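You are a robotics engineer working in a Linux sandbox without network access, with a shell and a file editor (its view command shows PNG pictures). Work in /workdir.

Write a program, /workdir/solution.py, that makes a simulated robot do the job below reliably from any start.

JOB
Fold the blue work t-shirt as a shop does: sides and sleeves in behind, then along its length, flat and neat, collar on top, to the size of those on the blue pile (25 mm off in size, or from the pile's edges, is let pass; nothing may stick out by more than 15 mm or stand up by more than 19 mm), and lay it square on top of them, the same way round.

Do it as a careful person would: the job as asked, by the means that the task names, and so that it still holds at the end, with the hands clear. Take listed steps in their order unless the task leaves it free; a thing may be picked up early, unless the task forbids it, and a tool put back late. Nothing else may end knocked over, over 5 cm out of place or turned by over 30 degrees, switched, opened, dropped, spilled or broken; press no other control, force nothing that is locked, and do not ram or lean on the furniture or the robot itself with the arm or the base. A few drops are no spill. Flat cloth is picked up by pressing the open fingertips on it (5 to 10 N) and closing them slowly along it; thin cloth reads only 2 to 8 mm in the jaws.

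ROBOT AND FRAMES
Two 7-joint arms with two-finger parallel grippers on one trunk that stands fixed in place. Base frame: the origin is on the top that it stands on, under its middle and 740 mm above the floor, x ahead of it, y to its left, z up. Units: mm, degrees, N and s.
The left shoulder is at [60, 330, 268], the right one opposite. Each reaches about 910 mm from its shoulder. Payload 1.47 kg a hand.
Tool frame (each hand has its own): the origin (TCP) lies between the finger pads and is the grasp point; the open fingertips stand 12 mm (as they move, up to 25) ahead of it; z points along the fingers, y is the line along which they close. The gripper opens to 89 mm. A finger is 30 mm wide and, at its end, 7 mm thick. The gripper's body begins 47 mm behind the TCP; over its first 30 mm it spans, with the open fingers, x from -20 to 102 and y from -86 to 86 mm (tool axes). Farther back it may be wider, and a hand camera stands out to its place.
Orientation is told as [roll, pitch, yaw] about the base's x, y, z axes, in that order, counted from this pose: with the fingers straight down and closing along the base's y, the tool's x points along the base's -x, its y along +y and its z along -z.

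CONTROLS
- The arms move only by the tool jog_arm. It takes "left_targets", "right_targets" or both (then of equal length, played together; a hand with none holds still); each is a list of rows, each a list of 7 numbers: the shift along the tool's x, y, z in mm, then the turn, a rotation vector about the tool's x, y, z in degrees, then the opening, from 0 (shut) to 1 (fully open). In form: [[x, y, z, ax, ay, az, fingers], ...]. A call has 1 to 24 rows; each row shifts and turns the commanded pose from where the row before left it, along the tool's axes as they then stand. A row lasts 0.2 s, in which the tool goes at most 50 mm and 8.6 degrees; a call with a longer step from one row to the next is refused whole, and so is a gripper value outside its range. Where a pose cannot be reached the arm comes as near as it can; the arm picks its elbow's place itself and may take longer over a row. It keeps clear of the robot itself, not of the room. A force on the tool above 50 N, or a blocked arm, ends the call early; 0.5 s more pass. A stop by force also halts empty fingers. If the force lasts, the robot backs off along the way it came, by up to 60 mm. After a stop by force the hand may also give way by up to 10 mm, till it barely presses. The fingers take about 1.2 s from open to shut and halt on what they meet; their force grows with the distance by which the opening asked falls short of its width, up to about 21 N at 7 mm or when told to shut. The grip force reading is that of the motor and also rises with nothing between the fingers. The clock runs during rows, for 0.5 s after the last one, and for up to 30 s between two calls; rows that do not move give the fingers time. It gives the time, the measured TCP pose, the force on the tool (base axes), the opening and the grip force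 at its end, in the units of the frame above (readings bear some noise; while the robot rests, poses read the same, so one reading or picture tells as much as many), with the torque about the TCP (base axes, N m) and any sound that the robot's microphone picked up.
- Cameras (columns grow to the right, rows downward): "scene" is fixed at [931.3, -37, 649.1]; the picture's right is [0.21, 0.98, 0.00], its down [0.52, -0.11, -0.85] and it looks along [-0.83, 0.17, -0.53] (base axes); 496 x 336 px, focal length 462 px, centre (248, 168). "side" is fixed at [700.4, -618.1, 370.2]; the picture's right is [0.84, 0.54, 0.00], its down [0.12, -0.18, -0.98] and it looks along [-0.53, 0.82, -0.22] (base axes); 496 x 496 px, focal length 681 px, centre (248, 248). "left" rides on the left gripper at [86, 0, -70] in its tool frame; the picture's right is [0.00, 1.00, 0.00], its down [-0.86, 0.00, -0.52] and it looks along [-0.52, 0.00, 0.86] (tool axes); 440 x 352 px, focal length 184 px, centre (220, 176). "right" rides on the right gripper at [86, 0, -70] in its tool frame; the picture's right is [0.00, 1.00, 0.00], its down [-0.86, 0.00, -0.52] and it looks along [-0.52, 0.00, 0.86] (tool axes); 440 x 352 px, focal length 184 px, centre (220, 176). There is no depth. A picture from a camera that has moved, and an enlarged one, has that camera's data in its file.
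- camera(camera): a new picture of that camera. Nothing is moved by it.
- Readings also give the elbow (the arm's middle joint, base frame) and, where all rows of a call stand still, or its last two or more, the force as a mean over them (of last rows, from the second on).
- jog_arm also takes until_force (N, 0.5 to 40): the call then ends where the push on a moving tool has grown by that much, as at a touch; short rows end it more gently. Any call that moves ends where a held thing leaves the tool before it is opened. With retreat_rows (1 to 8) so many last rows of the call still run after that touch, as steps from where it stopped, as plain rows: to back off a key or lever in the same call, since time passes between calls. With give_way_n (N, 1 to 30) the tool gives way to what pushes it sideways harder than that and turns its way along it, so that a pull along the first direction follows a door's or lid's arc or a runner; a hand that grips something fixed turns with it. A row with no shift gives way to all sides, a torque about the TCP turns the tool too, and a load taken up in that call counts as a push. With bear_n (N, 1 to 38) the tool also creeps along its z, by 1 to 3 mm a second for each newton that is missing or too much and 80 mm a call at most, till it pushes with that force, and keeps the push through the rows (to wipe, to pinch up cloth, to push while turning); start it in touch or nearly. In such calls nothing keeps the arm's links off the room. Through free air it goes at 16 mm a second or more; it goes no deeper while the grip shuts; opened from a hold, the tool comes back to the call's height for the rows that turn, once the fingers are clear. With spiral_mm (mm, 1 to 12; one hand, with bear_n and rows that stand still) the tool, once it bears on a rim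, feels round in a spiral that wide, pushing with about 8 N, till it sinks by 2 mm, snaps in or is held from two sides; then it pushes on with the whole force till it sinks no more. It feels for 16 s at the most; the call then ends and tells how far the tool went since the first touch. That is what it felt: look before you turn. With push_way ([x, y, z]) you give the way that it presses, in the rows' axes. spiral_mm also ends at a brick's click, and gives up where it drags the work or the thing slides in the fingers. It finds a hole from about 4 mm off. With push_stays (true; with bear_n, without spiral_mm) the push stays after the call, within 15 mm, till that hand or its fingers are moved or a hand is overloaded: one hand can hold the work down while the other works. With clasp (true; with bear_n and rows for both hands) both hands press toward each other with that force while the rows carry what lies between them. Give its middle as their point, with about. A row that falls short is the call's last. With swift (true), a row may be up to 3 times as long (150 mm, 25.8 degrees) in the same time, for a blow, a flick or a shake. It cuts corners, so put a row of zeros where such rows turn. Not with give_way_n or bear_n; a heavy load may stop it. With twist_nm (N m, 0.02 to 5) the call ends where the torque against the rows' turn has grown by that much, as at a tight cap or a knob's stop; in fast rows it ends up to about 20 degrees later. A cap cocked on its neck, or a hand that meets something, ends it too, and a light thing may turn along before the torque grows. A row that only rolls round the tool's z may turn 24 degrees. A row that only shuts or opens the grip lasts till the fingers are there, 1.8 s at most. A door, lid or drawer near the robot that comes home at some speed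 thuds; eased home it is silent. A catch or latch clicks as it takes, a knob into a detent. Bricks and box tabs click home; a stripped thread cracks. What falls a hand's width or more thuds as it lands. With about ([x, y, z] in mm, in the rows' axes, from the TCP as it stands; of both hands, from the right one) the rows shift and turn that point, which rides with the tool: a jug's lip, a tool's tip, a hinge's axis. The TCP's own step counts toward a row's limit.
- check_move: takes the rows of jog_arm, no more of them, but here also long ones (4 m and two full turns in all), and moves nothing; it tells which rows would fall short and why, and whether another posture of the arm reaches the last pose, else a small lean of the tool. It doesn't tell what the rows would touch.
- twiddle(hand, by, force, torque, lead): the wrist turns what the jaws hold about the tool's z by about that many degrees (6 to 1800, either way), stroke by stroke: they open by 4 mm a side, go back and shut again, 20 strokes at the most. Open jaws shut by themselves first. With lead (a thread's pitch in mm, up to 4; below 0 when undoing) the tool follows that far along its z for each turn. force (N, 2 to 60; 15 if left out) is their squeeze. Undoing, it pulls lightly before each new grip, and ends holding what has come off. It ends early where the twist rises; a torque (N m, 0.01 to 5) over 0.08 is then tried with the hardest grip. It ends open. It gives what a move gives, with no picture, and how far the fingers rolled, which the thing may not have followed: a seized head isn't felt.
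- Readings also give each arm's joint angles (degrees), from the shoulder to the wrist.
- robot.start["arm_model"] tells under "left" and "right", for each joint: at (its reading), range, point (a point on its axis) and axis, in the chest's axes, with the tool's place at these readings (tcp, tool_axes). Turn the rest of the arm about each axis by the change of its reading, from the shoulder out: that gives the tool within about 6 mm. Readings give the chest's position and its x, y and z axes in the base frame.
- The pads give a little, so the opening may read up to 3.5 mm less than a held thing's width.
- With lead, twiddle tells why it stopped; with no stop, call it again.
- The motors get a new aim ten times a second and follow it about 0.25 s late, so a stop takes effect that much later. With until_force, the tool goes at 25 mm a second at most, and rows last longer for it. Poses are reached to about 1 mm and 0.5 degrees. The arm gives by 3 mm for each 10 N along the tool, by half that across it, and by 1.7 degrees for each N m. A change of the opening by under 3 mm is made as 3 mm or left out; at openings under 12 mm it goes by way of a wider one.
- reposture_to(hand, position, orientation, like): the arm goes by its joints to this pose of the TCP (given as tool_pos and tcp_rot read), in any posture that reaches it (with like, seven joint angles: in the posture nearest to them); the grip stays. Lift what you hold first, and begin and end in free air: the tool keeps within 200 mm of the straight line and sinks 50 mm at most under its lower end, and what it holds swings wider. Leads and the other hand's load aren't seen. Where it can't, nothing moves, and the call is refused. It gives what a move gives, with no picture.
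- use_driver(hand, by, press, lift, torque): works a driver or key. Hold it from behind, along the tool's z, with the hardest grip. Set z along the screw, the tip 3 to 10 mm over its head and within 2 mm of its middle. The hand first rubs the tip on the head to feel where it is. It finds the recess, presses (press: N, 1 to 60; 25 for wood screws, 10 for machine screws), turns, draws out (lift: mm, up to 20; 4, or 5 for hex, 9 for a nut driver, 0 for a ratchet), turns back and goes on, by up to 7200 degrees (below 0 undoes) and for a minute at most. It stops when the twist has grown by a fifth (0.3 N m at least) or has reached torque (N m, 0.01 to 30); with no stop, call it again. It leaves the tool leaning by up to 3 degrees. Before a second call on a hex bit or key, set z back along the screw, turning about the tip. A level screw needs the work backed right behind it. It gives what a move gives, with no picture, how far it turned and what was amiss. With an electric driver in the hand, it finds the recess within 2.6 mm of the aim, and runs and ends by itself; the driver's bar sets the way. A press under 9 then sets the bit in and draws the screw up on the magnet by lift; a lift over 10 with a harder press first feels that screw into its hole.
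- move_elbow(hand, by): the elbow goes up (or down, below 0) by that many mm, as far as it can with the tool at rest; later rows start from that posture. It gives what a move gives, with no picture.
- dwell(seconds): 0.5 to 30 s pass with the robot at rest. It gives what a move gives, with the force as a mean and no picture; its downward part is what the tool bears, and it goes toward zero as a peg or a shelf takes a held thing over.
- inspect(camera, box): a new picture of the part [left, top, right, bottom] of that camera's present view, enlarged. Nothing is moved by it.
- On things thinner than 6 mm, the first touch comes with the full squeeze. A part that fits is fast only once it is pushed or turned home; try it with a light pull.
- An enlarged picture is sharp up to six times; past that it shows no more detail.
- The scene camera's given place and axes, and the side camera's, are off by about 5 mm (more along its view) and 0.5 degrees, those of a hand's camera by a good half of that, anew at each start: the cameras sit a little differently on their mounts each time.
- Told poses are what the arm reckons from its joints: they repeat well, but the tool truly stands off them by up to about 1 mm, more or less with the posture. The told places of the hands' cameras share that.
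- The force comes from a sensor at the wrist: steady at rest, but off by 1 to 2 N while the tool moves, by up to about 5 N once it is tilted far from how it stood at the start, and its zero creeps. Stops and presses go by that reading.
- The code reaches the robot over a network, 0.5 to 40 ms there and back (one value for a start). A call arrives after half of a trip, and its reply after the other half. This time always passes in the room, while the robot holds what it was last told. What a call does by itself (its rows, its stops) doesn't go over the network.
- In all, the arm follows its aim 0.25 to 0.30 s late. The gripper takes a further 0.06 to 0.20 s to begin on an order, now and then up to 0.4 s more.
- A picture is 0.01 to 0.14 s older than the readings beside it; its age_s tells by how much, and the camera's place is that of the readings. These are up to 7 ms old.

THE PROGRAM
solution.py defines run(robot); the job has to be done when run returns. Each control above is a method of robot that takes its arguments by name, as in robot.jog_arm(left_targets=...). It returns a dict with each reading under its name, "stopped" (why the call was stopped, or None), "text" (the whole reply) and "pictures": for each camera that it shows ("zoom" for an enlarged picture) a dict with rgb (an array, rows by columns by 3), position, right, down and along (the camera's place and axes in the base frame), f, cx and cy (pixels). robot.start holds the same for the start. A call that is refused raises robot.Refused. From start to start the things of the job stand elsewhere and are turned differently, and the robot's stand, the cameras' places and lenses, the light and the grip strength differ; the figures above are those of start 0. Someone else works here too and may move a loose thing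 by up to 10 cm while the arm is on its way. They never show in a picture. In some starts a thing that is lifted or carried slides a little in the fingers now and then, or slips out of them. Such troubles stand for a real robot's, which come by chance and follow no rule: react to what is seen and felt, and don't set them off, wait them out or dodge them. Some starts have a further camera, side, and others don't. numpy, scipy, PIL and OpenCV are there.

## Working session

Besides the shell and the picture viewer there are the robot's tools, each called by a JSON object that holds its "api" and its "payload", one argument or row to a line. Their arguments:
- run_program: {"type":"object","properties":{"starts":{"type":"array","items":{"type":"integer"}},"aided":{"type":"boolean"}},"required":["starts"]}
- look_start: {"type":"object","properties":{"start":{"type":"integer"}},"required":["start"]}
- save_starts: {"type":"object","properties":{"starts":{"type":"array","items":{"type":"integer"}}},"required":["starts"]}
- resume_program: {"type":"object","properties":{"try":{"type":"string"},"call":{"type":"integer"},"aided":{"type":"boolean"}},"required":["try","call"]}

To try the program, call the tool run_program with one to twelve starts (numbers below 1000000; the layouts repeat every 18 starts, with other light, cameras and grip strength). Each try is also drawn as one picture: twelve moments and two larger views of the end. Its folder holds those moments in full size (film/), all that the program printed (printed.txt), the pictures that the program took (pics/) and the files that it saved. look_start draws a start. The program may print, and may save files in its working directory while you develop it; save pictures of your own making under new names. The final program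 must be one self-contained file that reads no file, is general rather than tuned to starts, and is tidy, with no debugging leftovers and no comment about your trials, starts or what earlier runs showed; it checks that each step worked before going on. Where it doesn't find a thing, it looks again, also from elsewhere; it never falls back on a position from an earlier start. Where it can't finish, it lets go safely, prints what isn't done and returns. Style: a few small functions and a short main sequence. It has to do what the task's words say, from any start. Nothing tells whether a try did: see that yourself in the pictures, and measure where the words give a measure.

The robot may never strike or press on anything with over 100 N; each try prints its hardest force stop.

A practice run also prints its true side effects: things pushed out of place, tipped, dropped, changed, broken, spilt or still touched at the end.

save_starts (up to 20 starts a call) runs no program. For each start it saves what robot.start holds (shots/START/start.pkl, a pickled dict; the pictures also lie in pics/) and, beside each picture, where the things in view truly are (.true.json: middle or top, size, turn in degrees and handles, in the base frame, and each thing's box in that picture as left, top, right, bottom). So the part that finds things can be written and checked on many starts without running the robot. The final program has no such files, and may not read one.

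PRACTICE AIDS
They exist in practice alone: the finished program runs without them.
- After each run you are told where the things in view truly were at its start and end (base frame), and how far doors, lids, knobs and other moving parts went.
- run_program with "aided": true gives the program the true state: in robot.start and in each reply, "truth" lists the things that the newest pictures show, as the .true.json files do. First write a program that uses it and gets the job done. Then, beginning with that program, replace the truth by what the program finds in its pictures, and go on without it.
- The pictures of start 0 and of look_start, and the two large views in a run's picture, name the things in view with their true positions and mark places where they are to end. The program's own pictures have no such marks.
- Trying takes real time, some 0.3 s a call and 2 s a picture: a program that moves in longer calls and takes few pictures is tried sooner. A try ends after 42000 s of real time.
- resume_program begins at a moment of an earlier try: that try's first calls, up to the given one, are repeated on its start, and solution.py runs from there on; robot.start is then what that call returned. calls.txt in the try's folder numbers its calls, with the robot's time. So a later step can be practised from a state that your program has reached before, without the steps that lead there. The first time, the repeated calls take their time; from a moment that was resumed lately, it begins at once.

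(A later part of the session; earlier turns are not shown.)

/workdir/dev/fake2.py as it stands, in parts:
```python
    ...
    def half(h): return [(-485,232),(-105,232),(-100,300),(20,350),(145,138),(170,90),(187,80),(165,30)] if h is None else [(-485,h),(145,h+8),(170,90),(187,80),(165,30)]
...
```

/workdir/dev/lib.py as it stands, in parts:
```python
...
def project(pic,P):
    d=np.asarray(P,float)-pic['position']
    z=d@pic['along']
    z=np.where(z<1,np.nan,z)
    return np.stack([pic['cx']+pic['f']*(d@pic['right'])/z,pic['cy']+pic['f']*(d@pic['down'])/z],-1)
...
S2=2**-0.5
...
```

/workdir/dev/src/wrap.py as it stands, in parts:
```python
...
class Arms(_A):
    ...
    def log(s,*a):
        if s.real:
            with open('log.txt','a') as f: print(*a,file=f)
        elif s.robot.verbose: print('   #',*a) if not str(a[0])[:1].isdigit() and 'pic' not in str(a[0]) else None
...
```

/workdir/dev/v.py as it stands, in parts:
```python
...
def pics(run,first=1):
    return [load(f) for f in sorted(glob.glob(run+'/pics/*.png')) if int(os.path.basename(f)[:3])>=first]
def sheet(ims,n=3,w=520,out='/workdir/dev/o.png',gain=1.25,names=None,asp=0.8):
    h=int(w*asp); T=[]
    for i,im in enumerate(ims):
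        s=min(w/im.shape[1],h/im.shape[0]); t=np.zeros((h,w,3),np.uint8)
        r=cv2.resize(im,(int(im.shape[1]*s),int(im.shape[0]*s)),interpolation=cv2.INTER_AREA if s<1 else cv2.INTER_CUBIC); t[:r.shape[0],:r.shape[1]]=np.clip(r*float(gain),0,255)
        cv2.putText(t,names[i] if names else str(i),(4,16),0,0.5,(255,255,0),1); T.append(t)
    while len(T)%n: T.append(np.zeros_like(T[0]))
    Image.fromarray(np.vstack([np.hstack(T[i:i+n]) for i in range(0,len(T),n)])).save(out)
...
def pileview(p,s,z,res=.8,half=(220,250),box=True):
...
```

View /workdir/dev/o1.png

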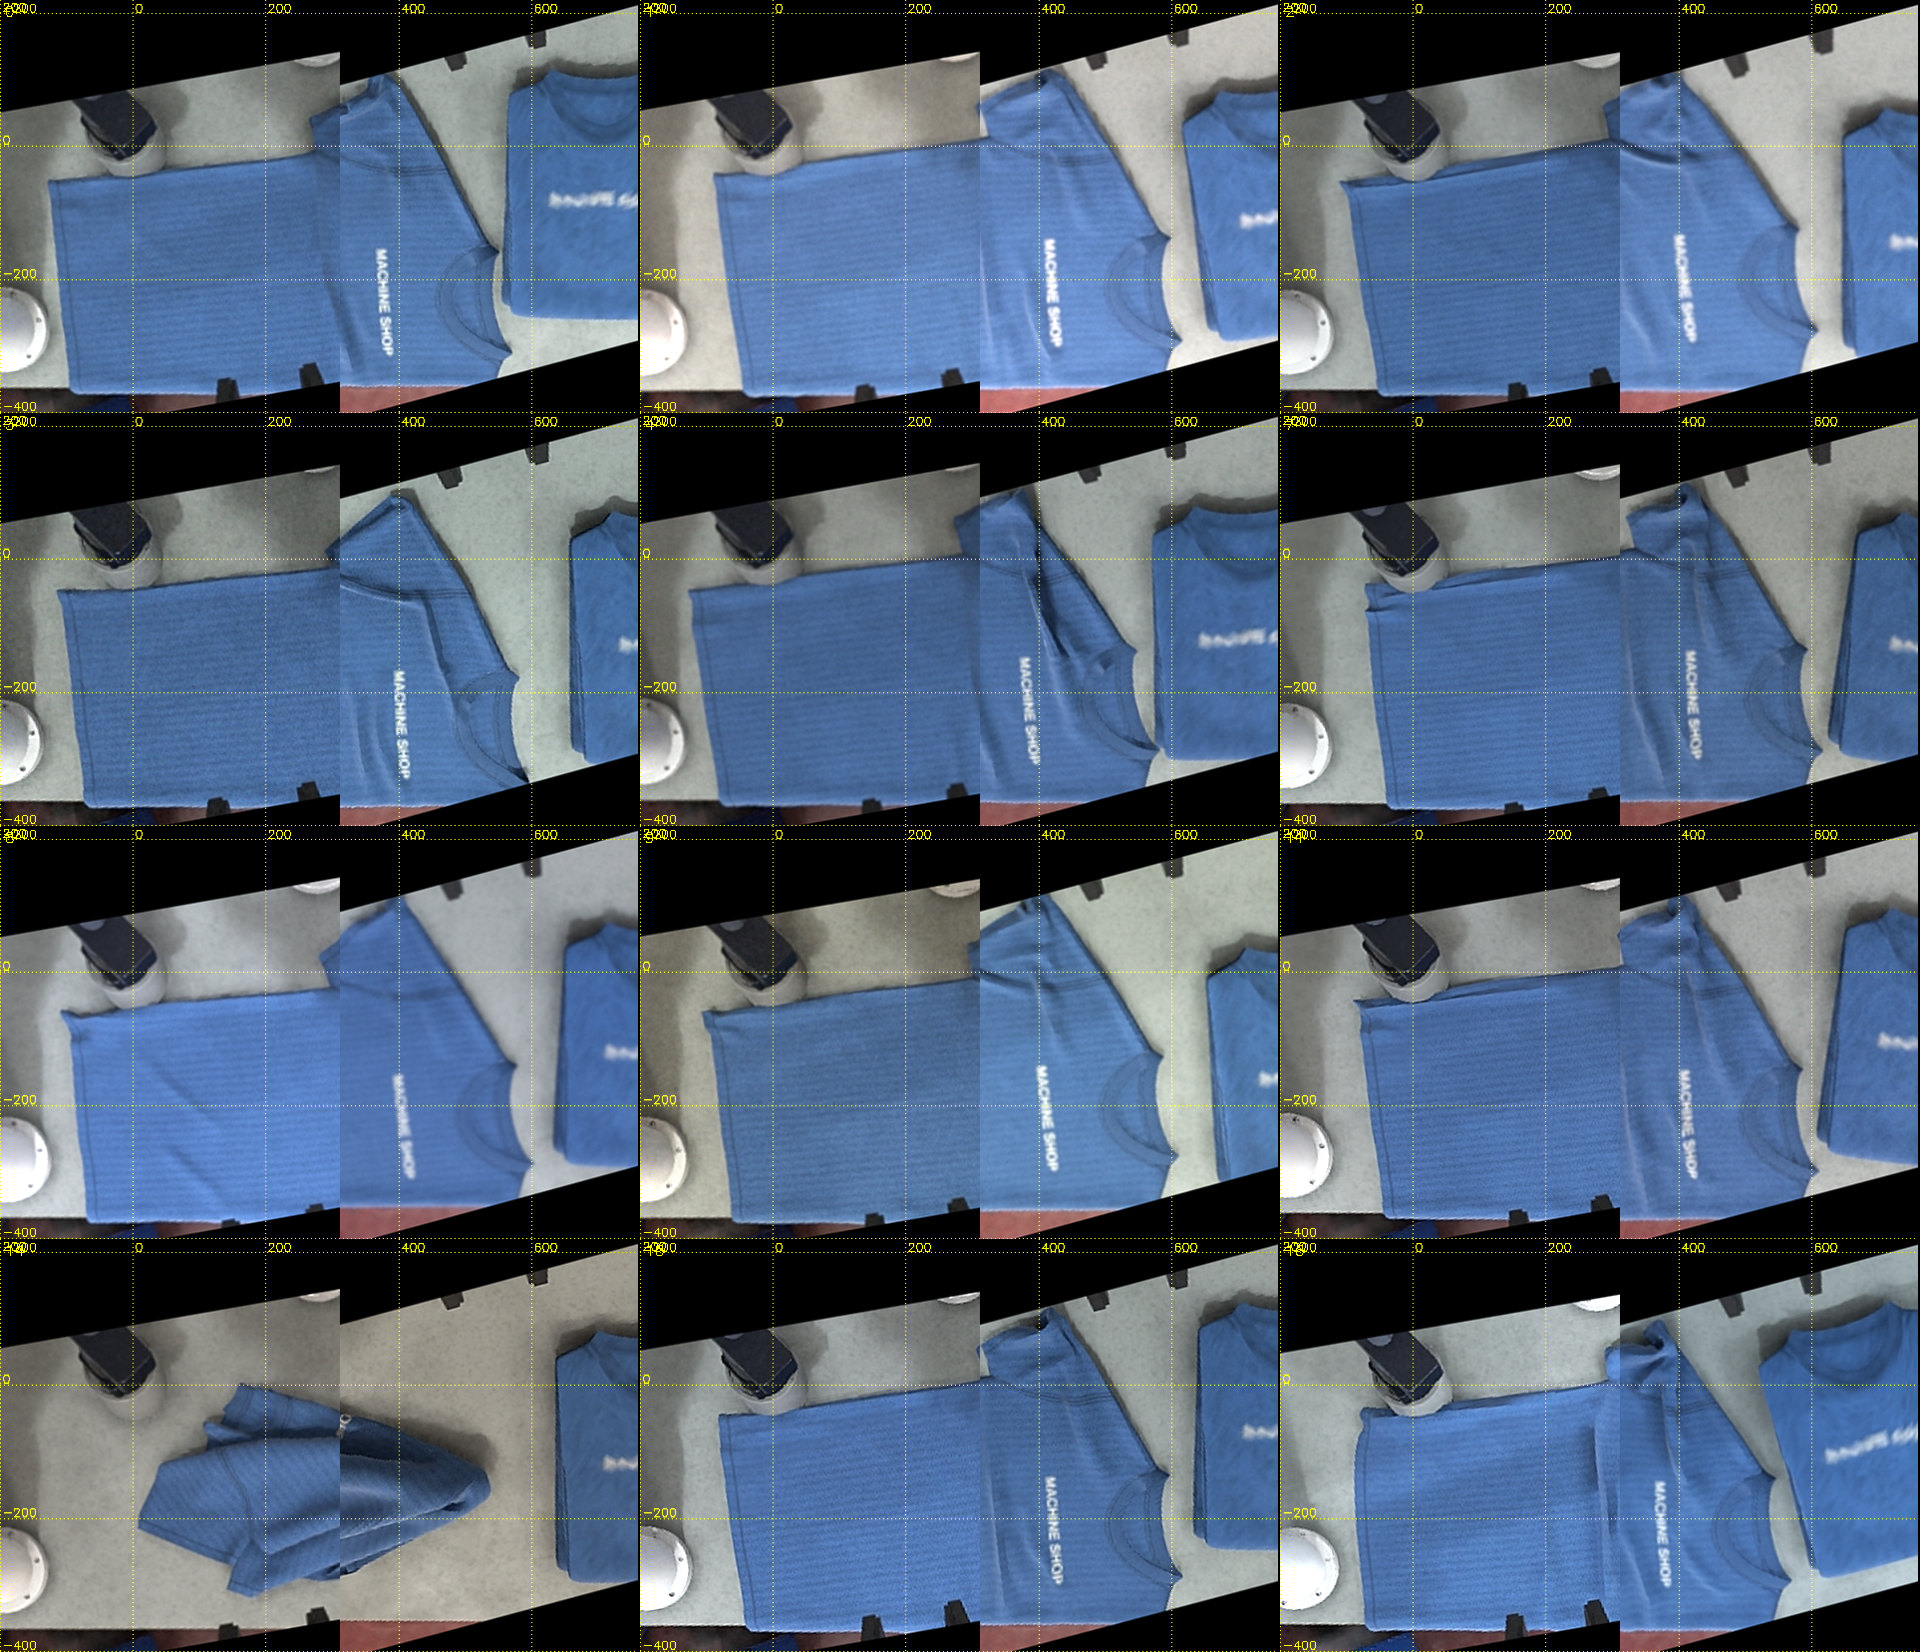

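View /workdir/dev/o2.png

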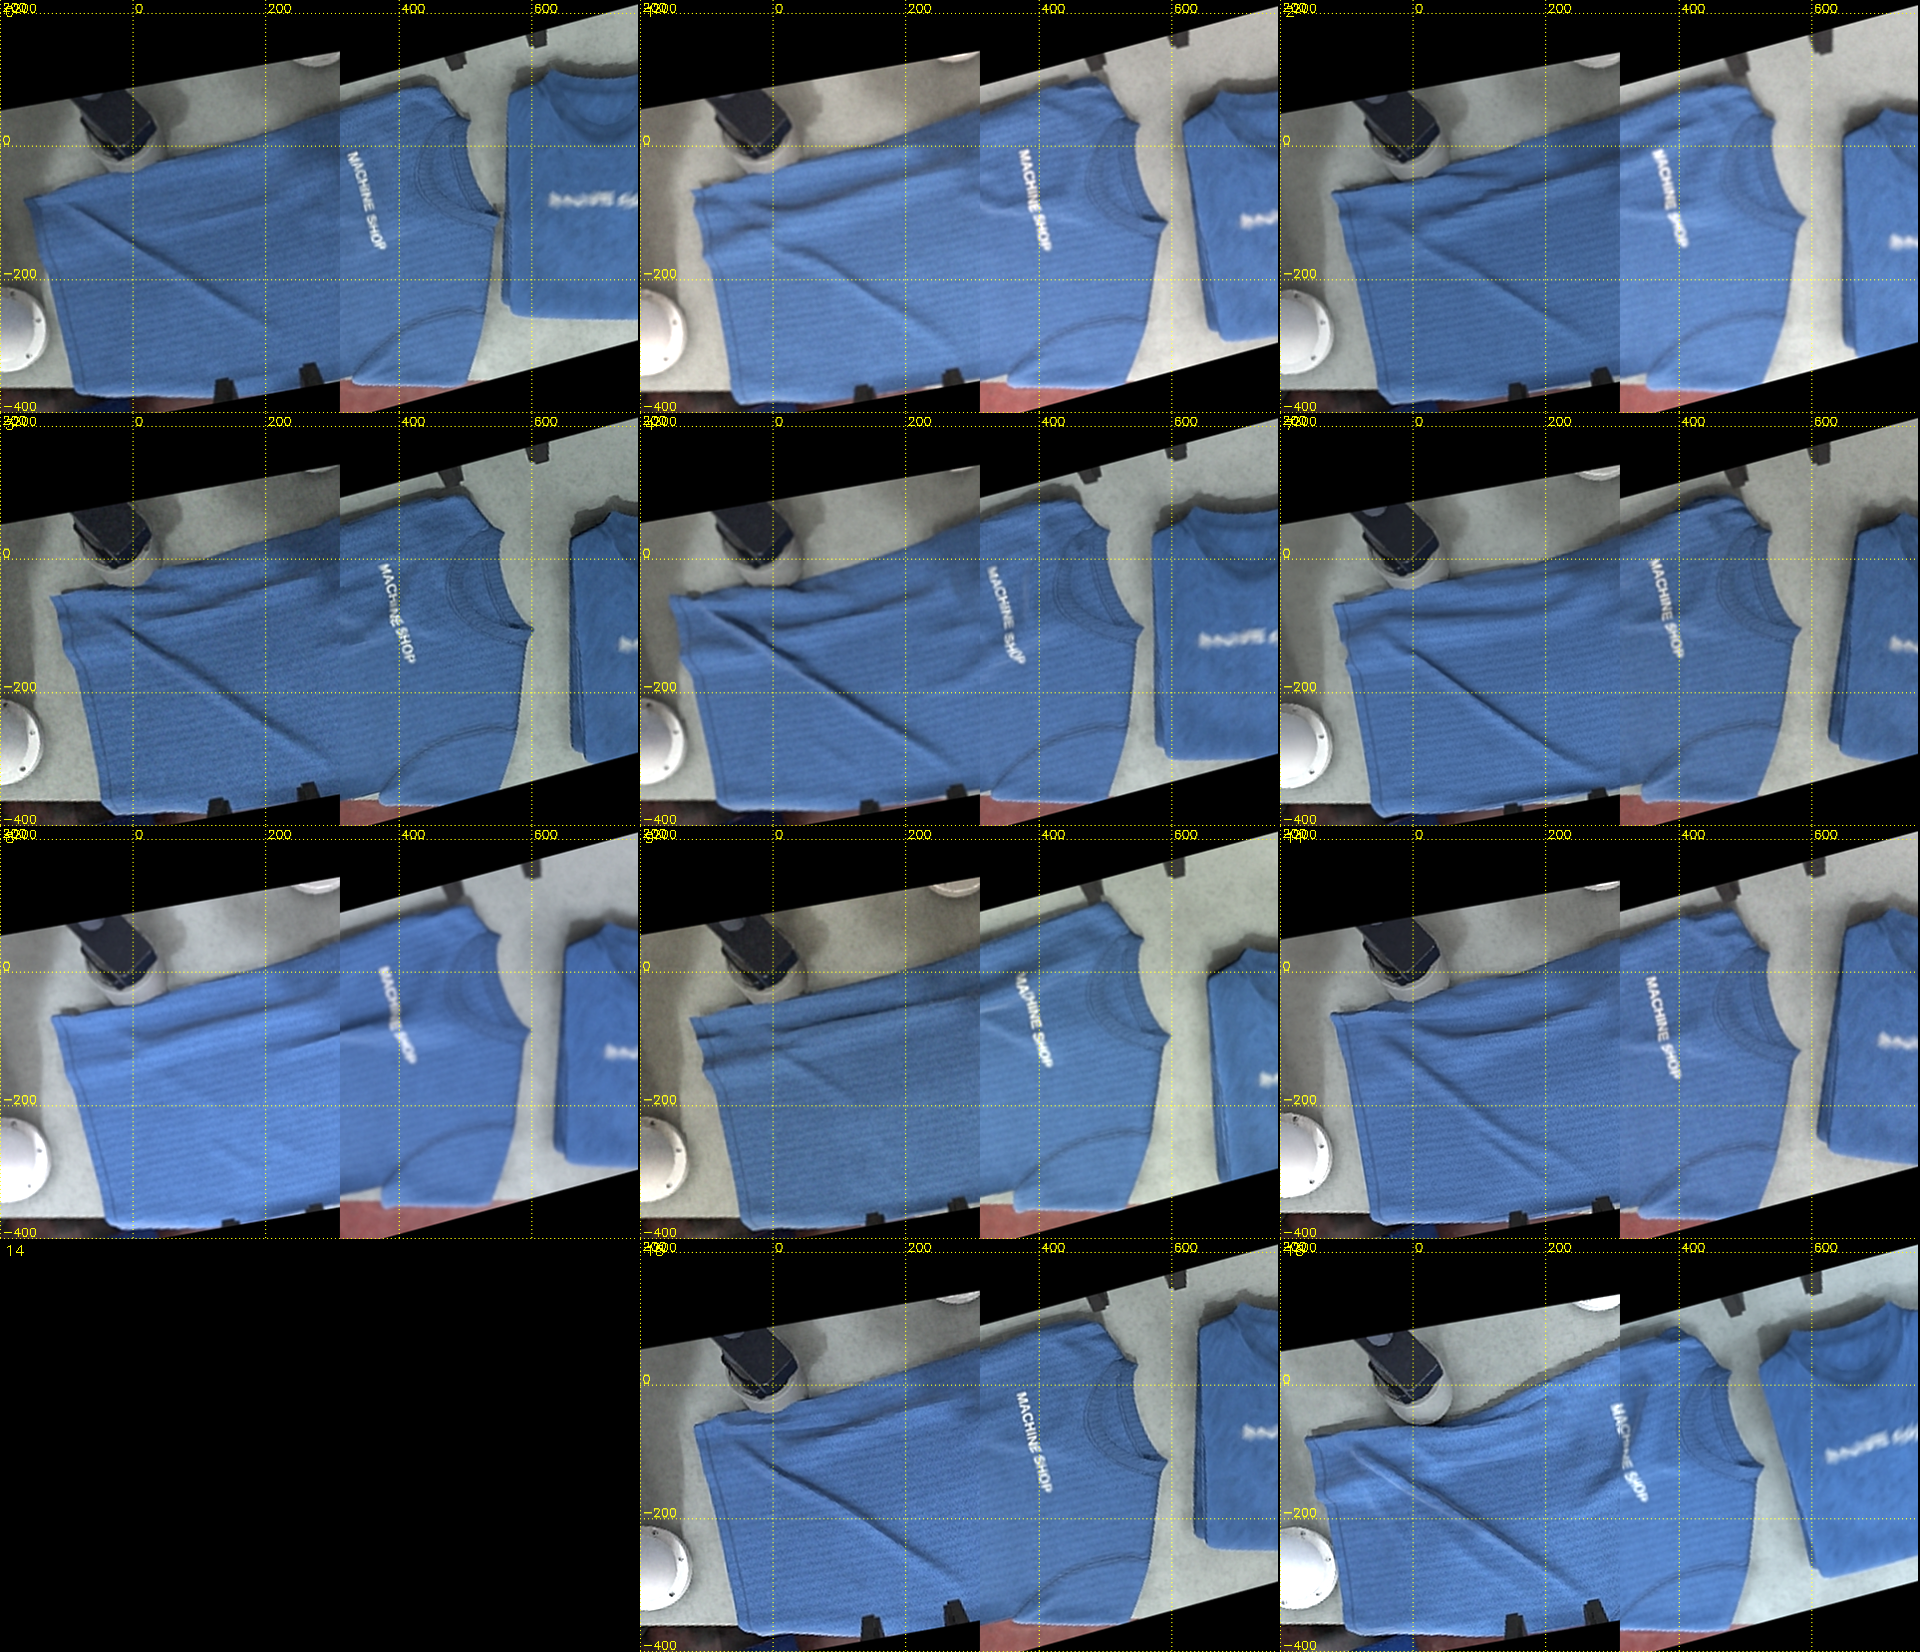

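View /workdir/dev/o3.png

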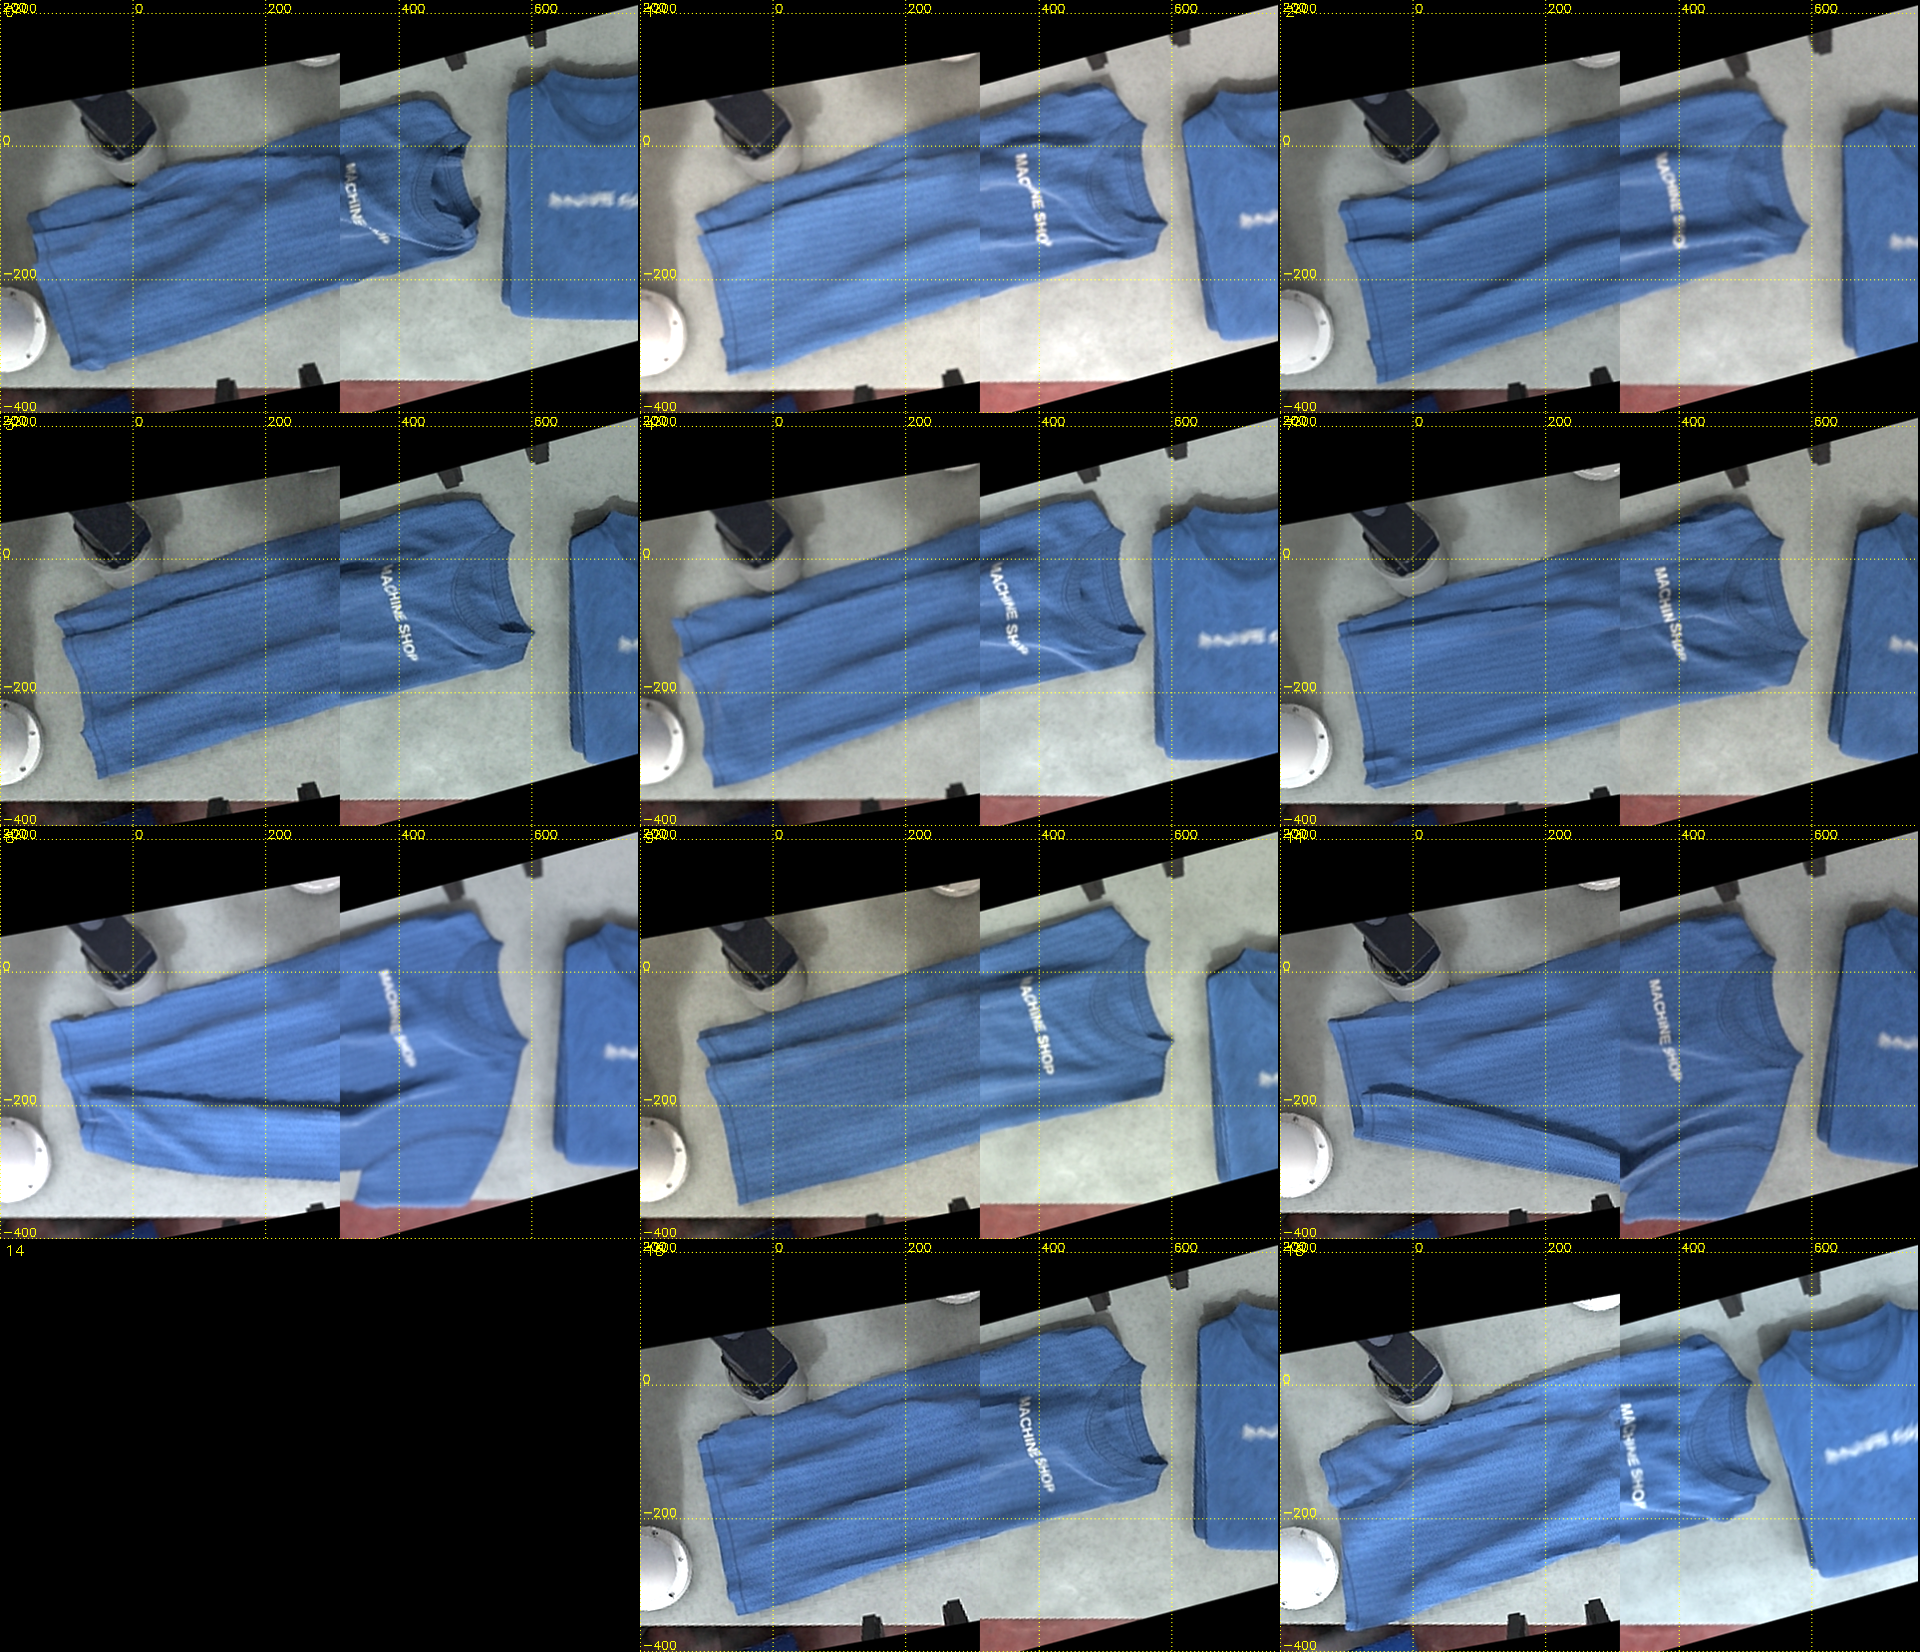

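```bash
cd /workdir/dev; cat > hm.py <<'EOF'
"""hm.py run starts... : stereo height maps of the finished package"""
from v import *
import re
from scipy import ndimage
def truthpile(r):
    L=[l for l in open(r+'/log.txt') if 'pile[' in l]; m=re.search(r'pile\[(-?\d+), (-?\d+), 29\]/(-?\d+)',L[-1]); return tuple(map(int,m.groups()))
def heightmap(Z,pile,res=1.0,half=(190,220),zs=np.arange(-4,115,1.5),win=9):
    views=[dict(p,rgb=p['rgb'].astype(np.float32).mean(-1)+1) for p in Z]
    cost=[]
    for z in zs:
        ims=[pileview(p,pile,z,res,half,False) for p in views]; ok=[i>0.5 for i in ims]
        hs=[]
        for i in ims:
            h=cv2.GaussianBlur(i,(0,0),0.8)-cv2.GaussianBlur(i,(0,0),4); hs.append(h/np.sqrt(cv2.GaussianBlur(h*h,(0,0),4)+0.3))
        num=0;den=0
        for a in range(len(ims)):
            for b in range(a):
                w=cv2.erode((ok[a]&ok[b]).astype(np.uint8),np.ones((13,13))).astype(np.float32)
                num=num+hs[a]*hs[b]*w; den=den+w
        cost.append(cv2.GaussianBlur(num/np.maximum(den,1),(0,0),win/2.5))
    C=np.array(cost)
    # semi-global smoothing
    def sgm(C,axis):
        C=np.moveaxis(C,axis,1); out=np.zeros_like(C)
        for rng in (range(C.shape[1]),range(C.shape[1]-1,-1,-1)):
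            prev=None
            for i in rng:
                c=C[:,i]
                if prev is not None:
                    m=prev.max(0); nb=np.maximum(np.vstack([prev[1:],prev[-1:]]),np.vstack([prev[:1],prev[:-1]]))
                    c=c+np.maximum(np.maximum(prev,nb-0.25),m-4)-m
                out[:,i]+=c; prev=c
        return np.moveaxis(out,1,axis)
    S=sgm(C,1)+sgm(C,2)
    H=ndimage.median_filter(zs[S.argmax(0)],7)
    cols=[]
    u,v,rot=pile; a=np.radians(rot)
    X,Y=np.meshgrid(np.arange(-half[0],half[0],res),np.arange(half[1],-half[1],-res))
    U=u+X*np.cos(a)-Y*np.sin(a); V=v+X*np.sin(a)+Y*np.cos(a)
    P=np.stack([(U-V)*S2,(U+V)*S2,H],-1); best=np.full(H.shape,1e9); col=np.zeros(H.shape+(3,),np.uint8)
    for p in Z:
        uv=np.nan_to_num(project(p,P),nan=-99).astype(np.float32)-.5
        im=cv2.remap(p['rgb'],uv[...,0],uv[...,1],cv2.INTER_CUBIC); d=np.linalg.norm(P-p['position'],axis=-1)+1e4*(im.sum(-1)==0)
        k=d<best; col[k]=im[k]; best[k]=d[k]
    return H,col,X,Y
def job(a):
    run,s=a; r=f'/workdir/runs/{run:03d}_start{s}'; P=pics(r); Z=[p for p in P if 'zoom' in p['name']][1:5]
    top=[l for l in open(r+'/log.txt') if ' top ' in l][-1].split(' top ')[1].split()[0]
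    pile=truthpile(r); H,col,X,Y=heightmap(Z,pile,1.25)
    f=col.astype(float); blue=(f[...,2]-f[...,0])>.16*(f[...,2]+f[...,0]+40); blue=ndimage.binary_fill_holes(ndimage.binary_opening(blue,iterations=2))
    m=blue&(H>42); core=ndimage.binary_erosion(m,iterations=6)
    med=np.median(H[core])
    c=cv2.applyColorMap(np.clip((H-40)/50*255,0,255).astype(np.uint8),cv2.COLORMAP_TURBO)[...,::-1].copy(); c[~blue]=0
    col=np.clip(col*1.3,0,255).astype(np.uint8)
    for im in (c,col):
        q=lambda x,y:(int((x+190)/1.25),int((220-y)/1.25)); cv2.rectangle(im,q(-143,186),q(143,-186),(255,255,255),1)
    return col,c,f"{s} top {top} med {med:.0f} p99 {np.percentile(H[core],99):.0f}"
if __name__=='__main__':
    from multiprocessing import Pool
    run=int(sys.argv[1]); S=list(map(int,sys.argv[2:])) or sorted(int(r.split('start')[-1][:-9]) for r in glob.glob(f'/workdir/runs/{run:03d}_*/pile.pkl'))
    cv2.setNumThreads(1)
    R=Pool(4).map(job,[(run,s) for s in S]); ims=[];names=[]
    for a,b,n in R: ims+=[a,b]; names+=['',n]; print(n)
    sheet(ims,6 if len(S)>2 else 4,304,names=names,asp=352/304,gain=1)
EOF
nproc; time python3 hm.py 18
```

```text
2
0 top 90.0 med 66 p99 84
1 top 85.0 med 64 p99 86
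2 top 86.0 med 71 p99 106
3 top 78.0 med 68 p99 82
4 top 86.0 med 70 p99 86
7 top 93.0 med 60 p99 90
9 top 84.0 med 64 p99 78
11 top 107.0 med 68 p99 114
15 top 77.0 med 58 p99 100
16 top 92.0 med 68 p99 86
real	0m16.415s
user	0m24.976s
sys	0m5.738s
```

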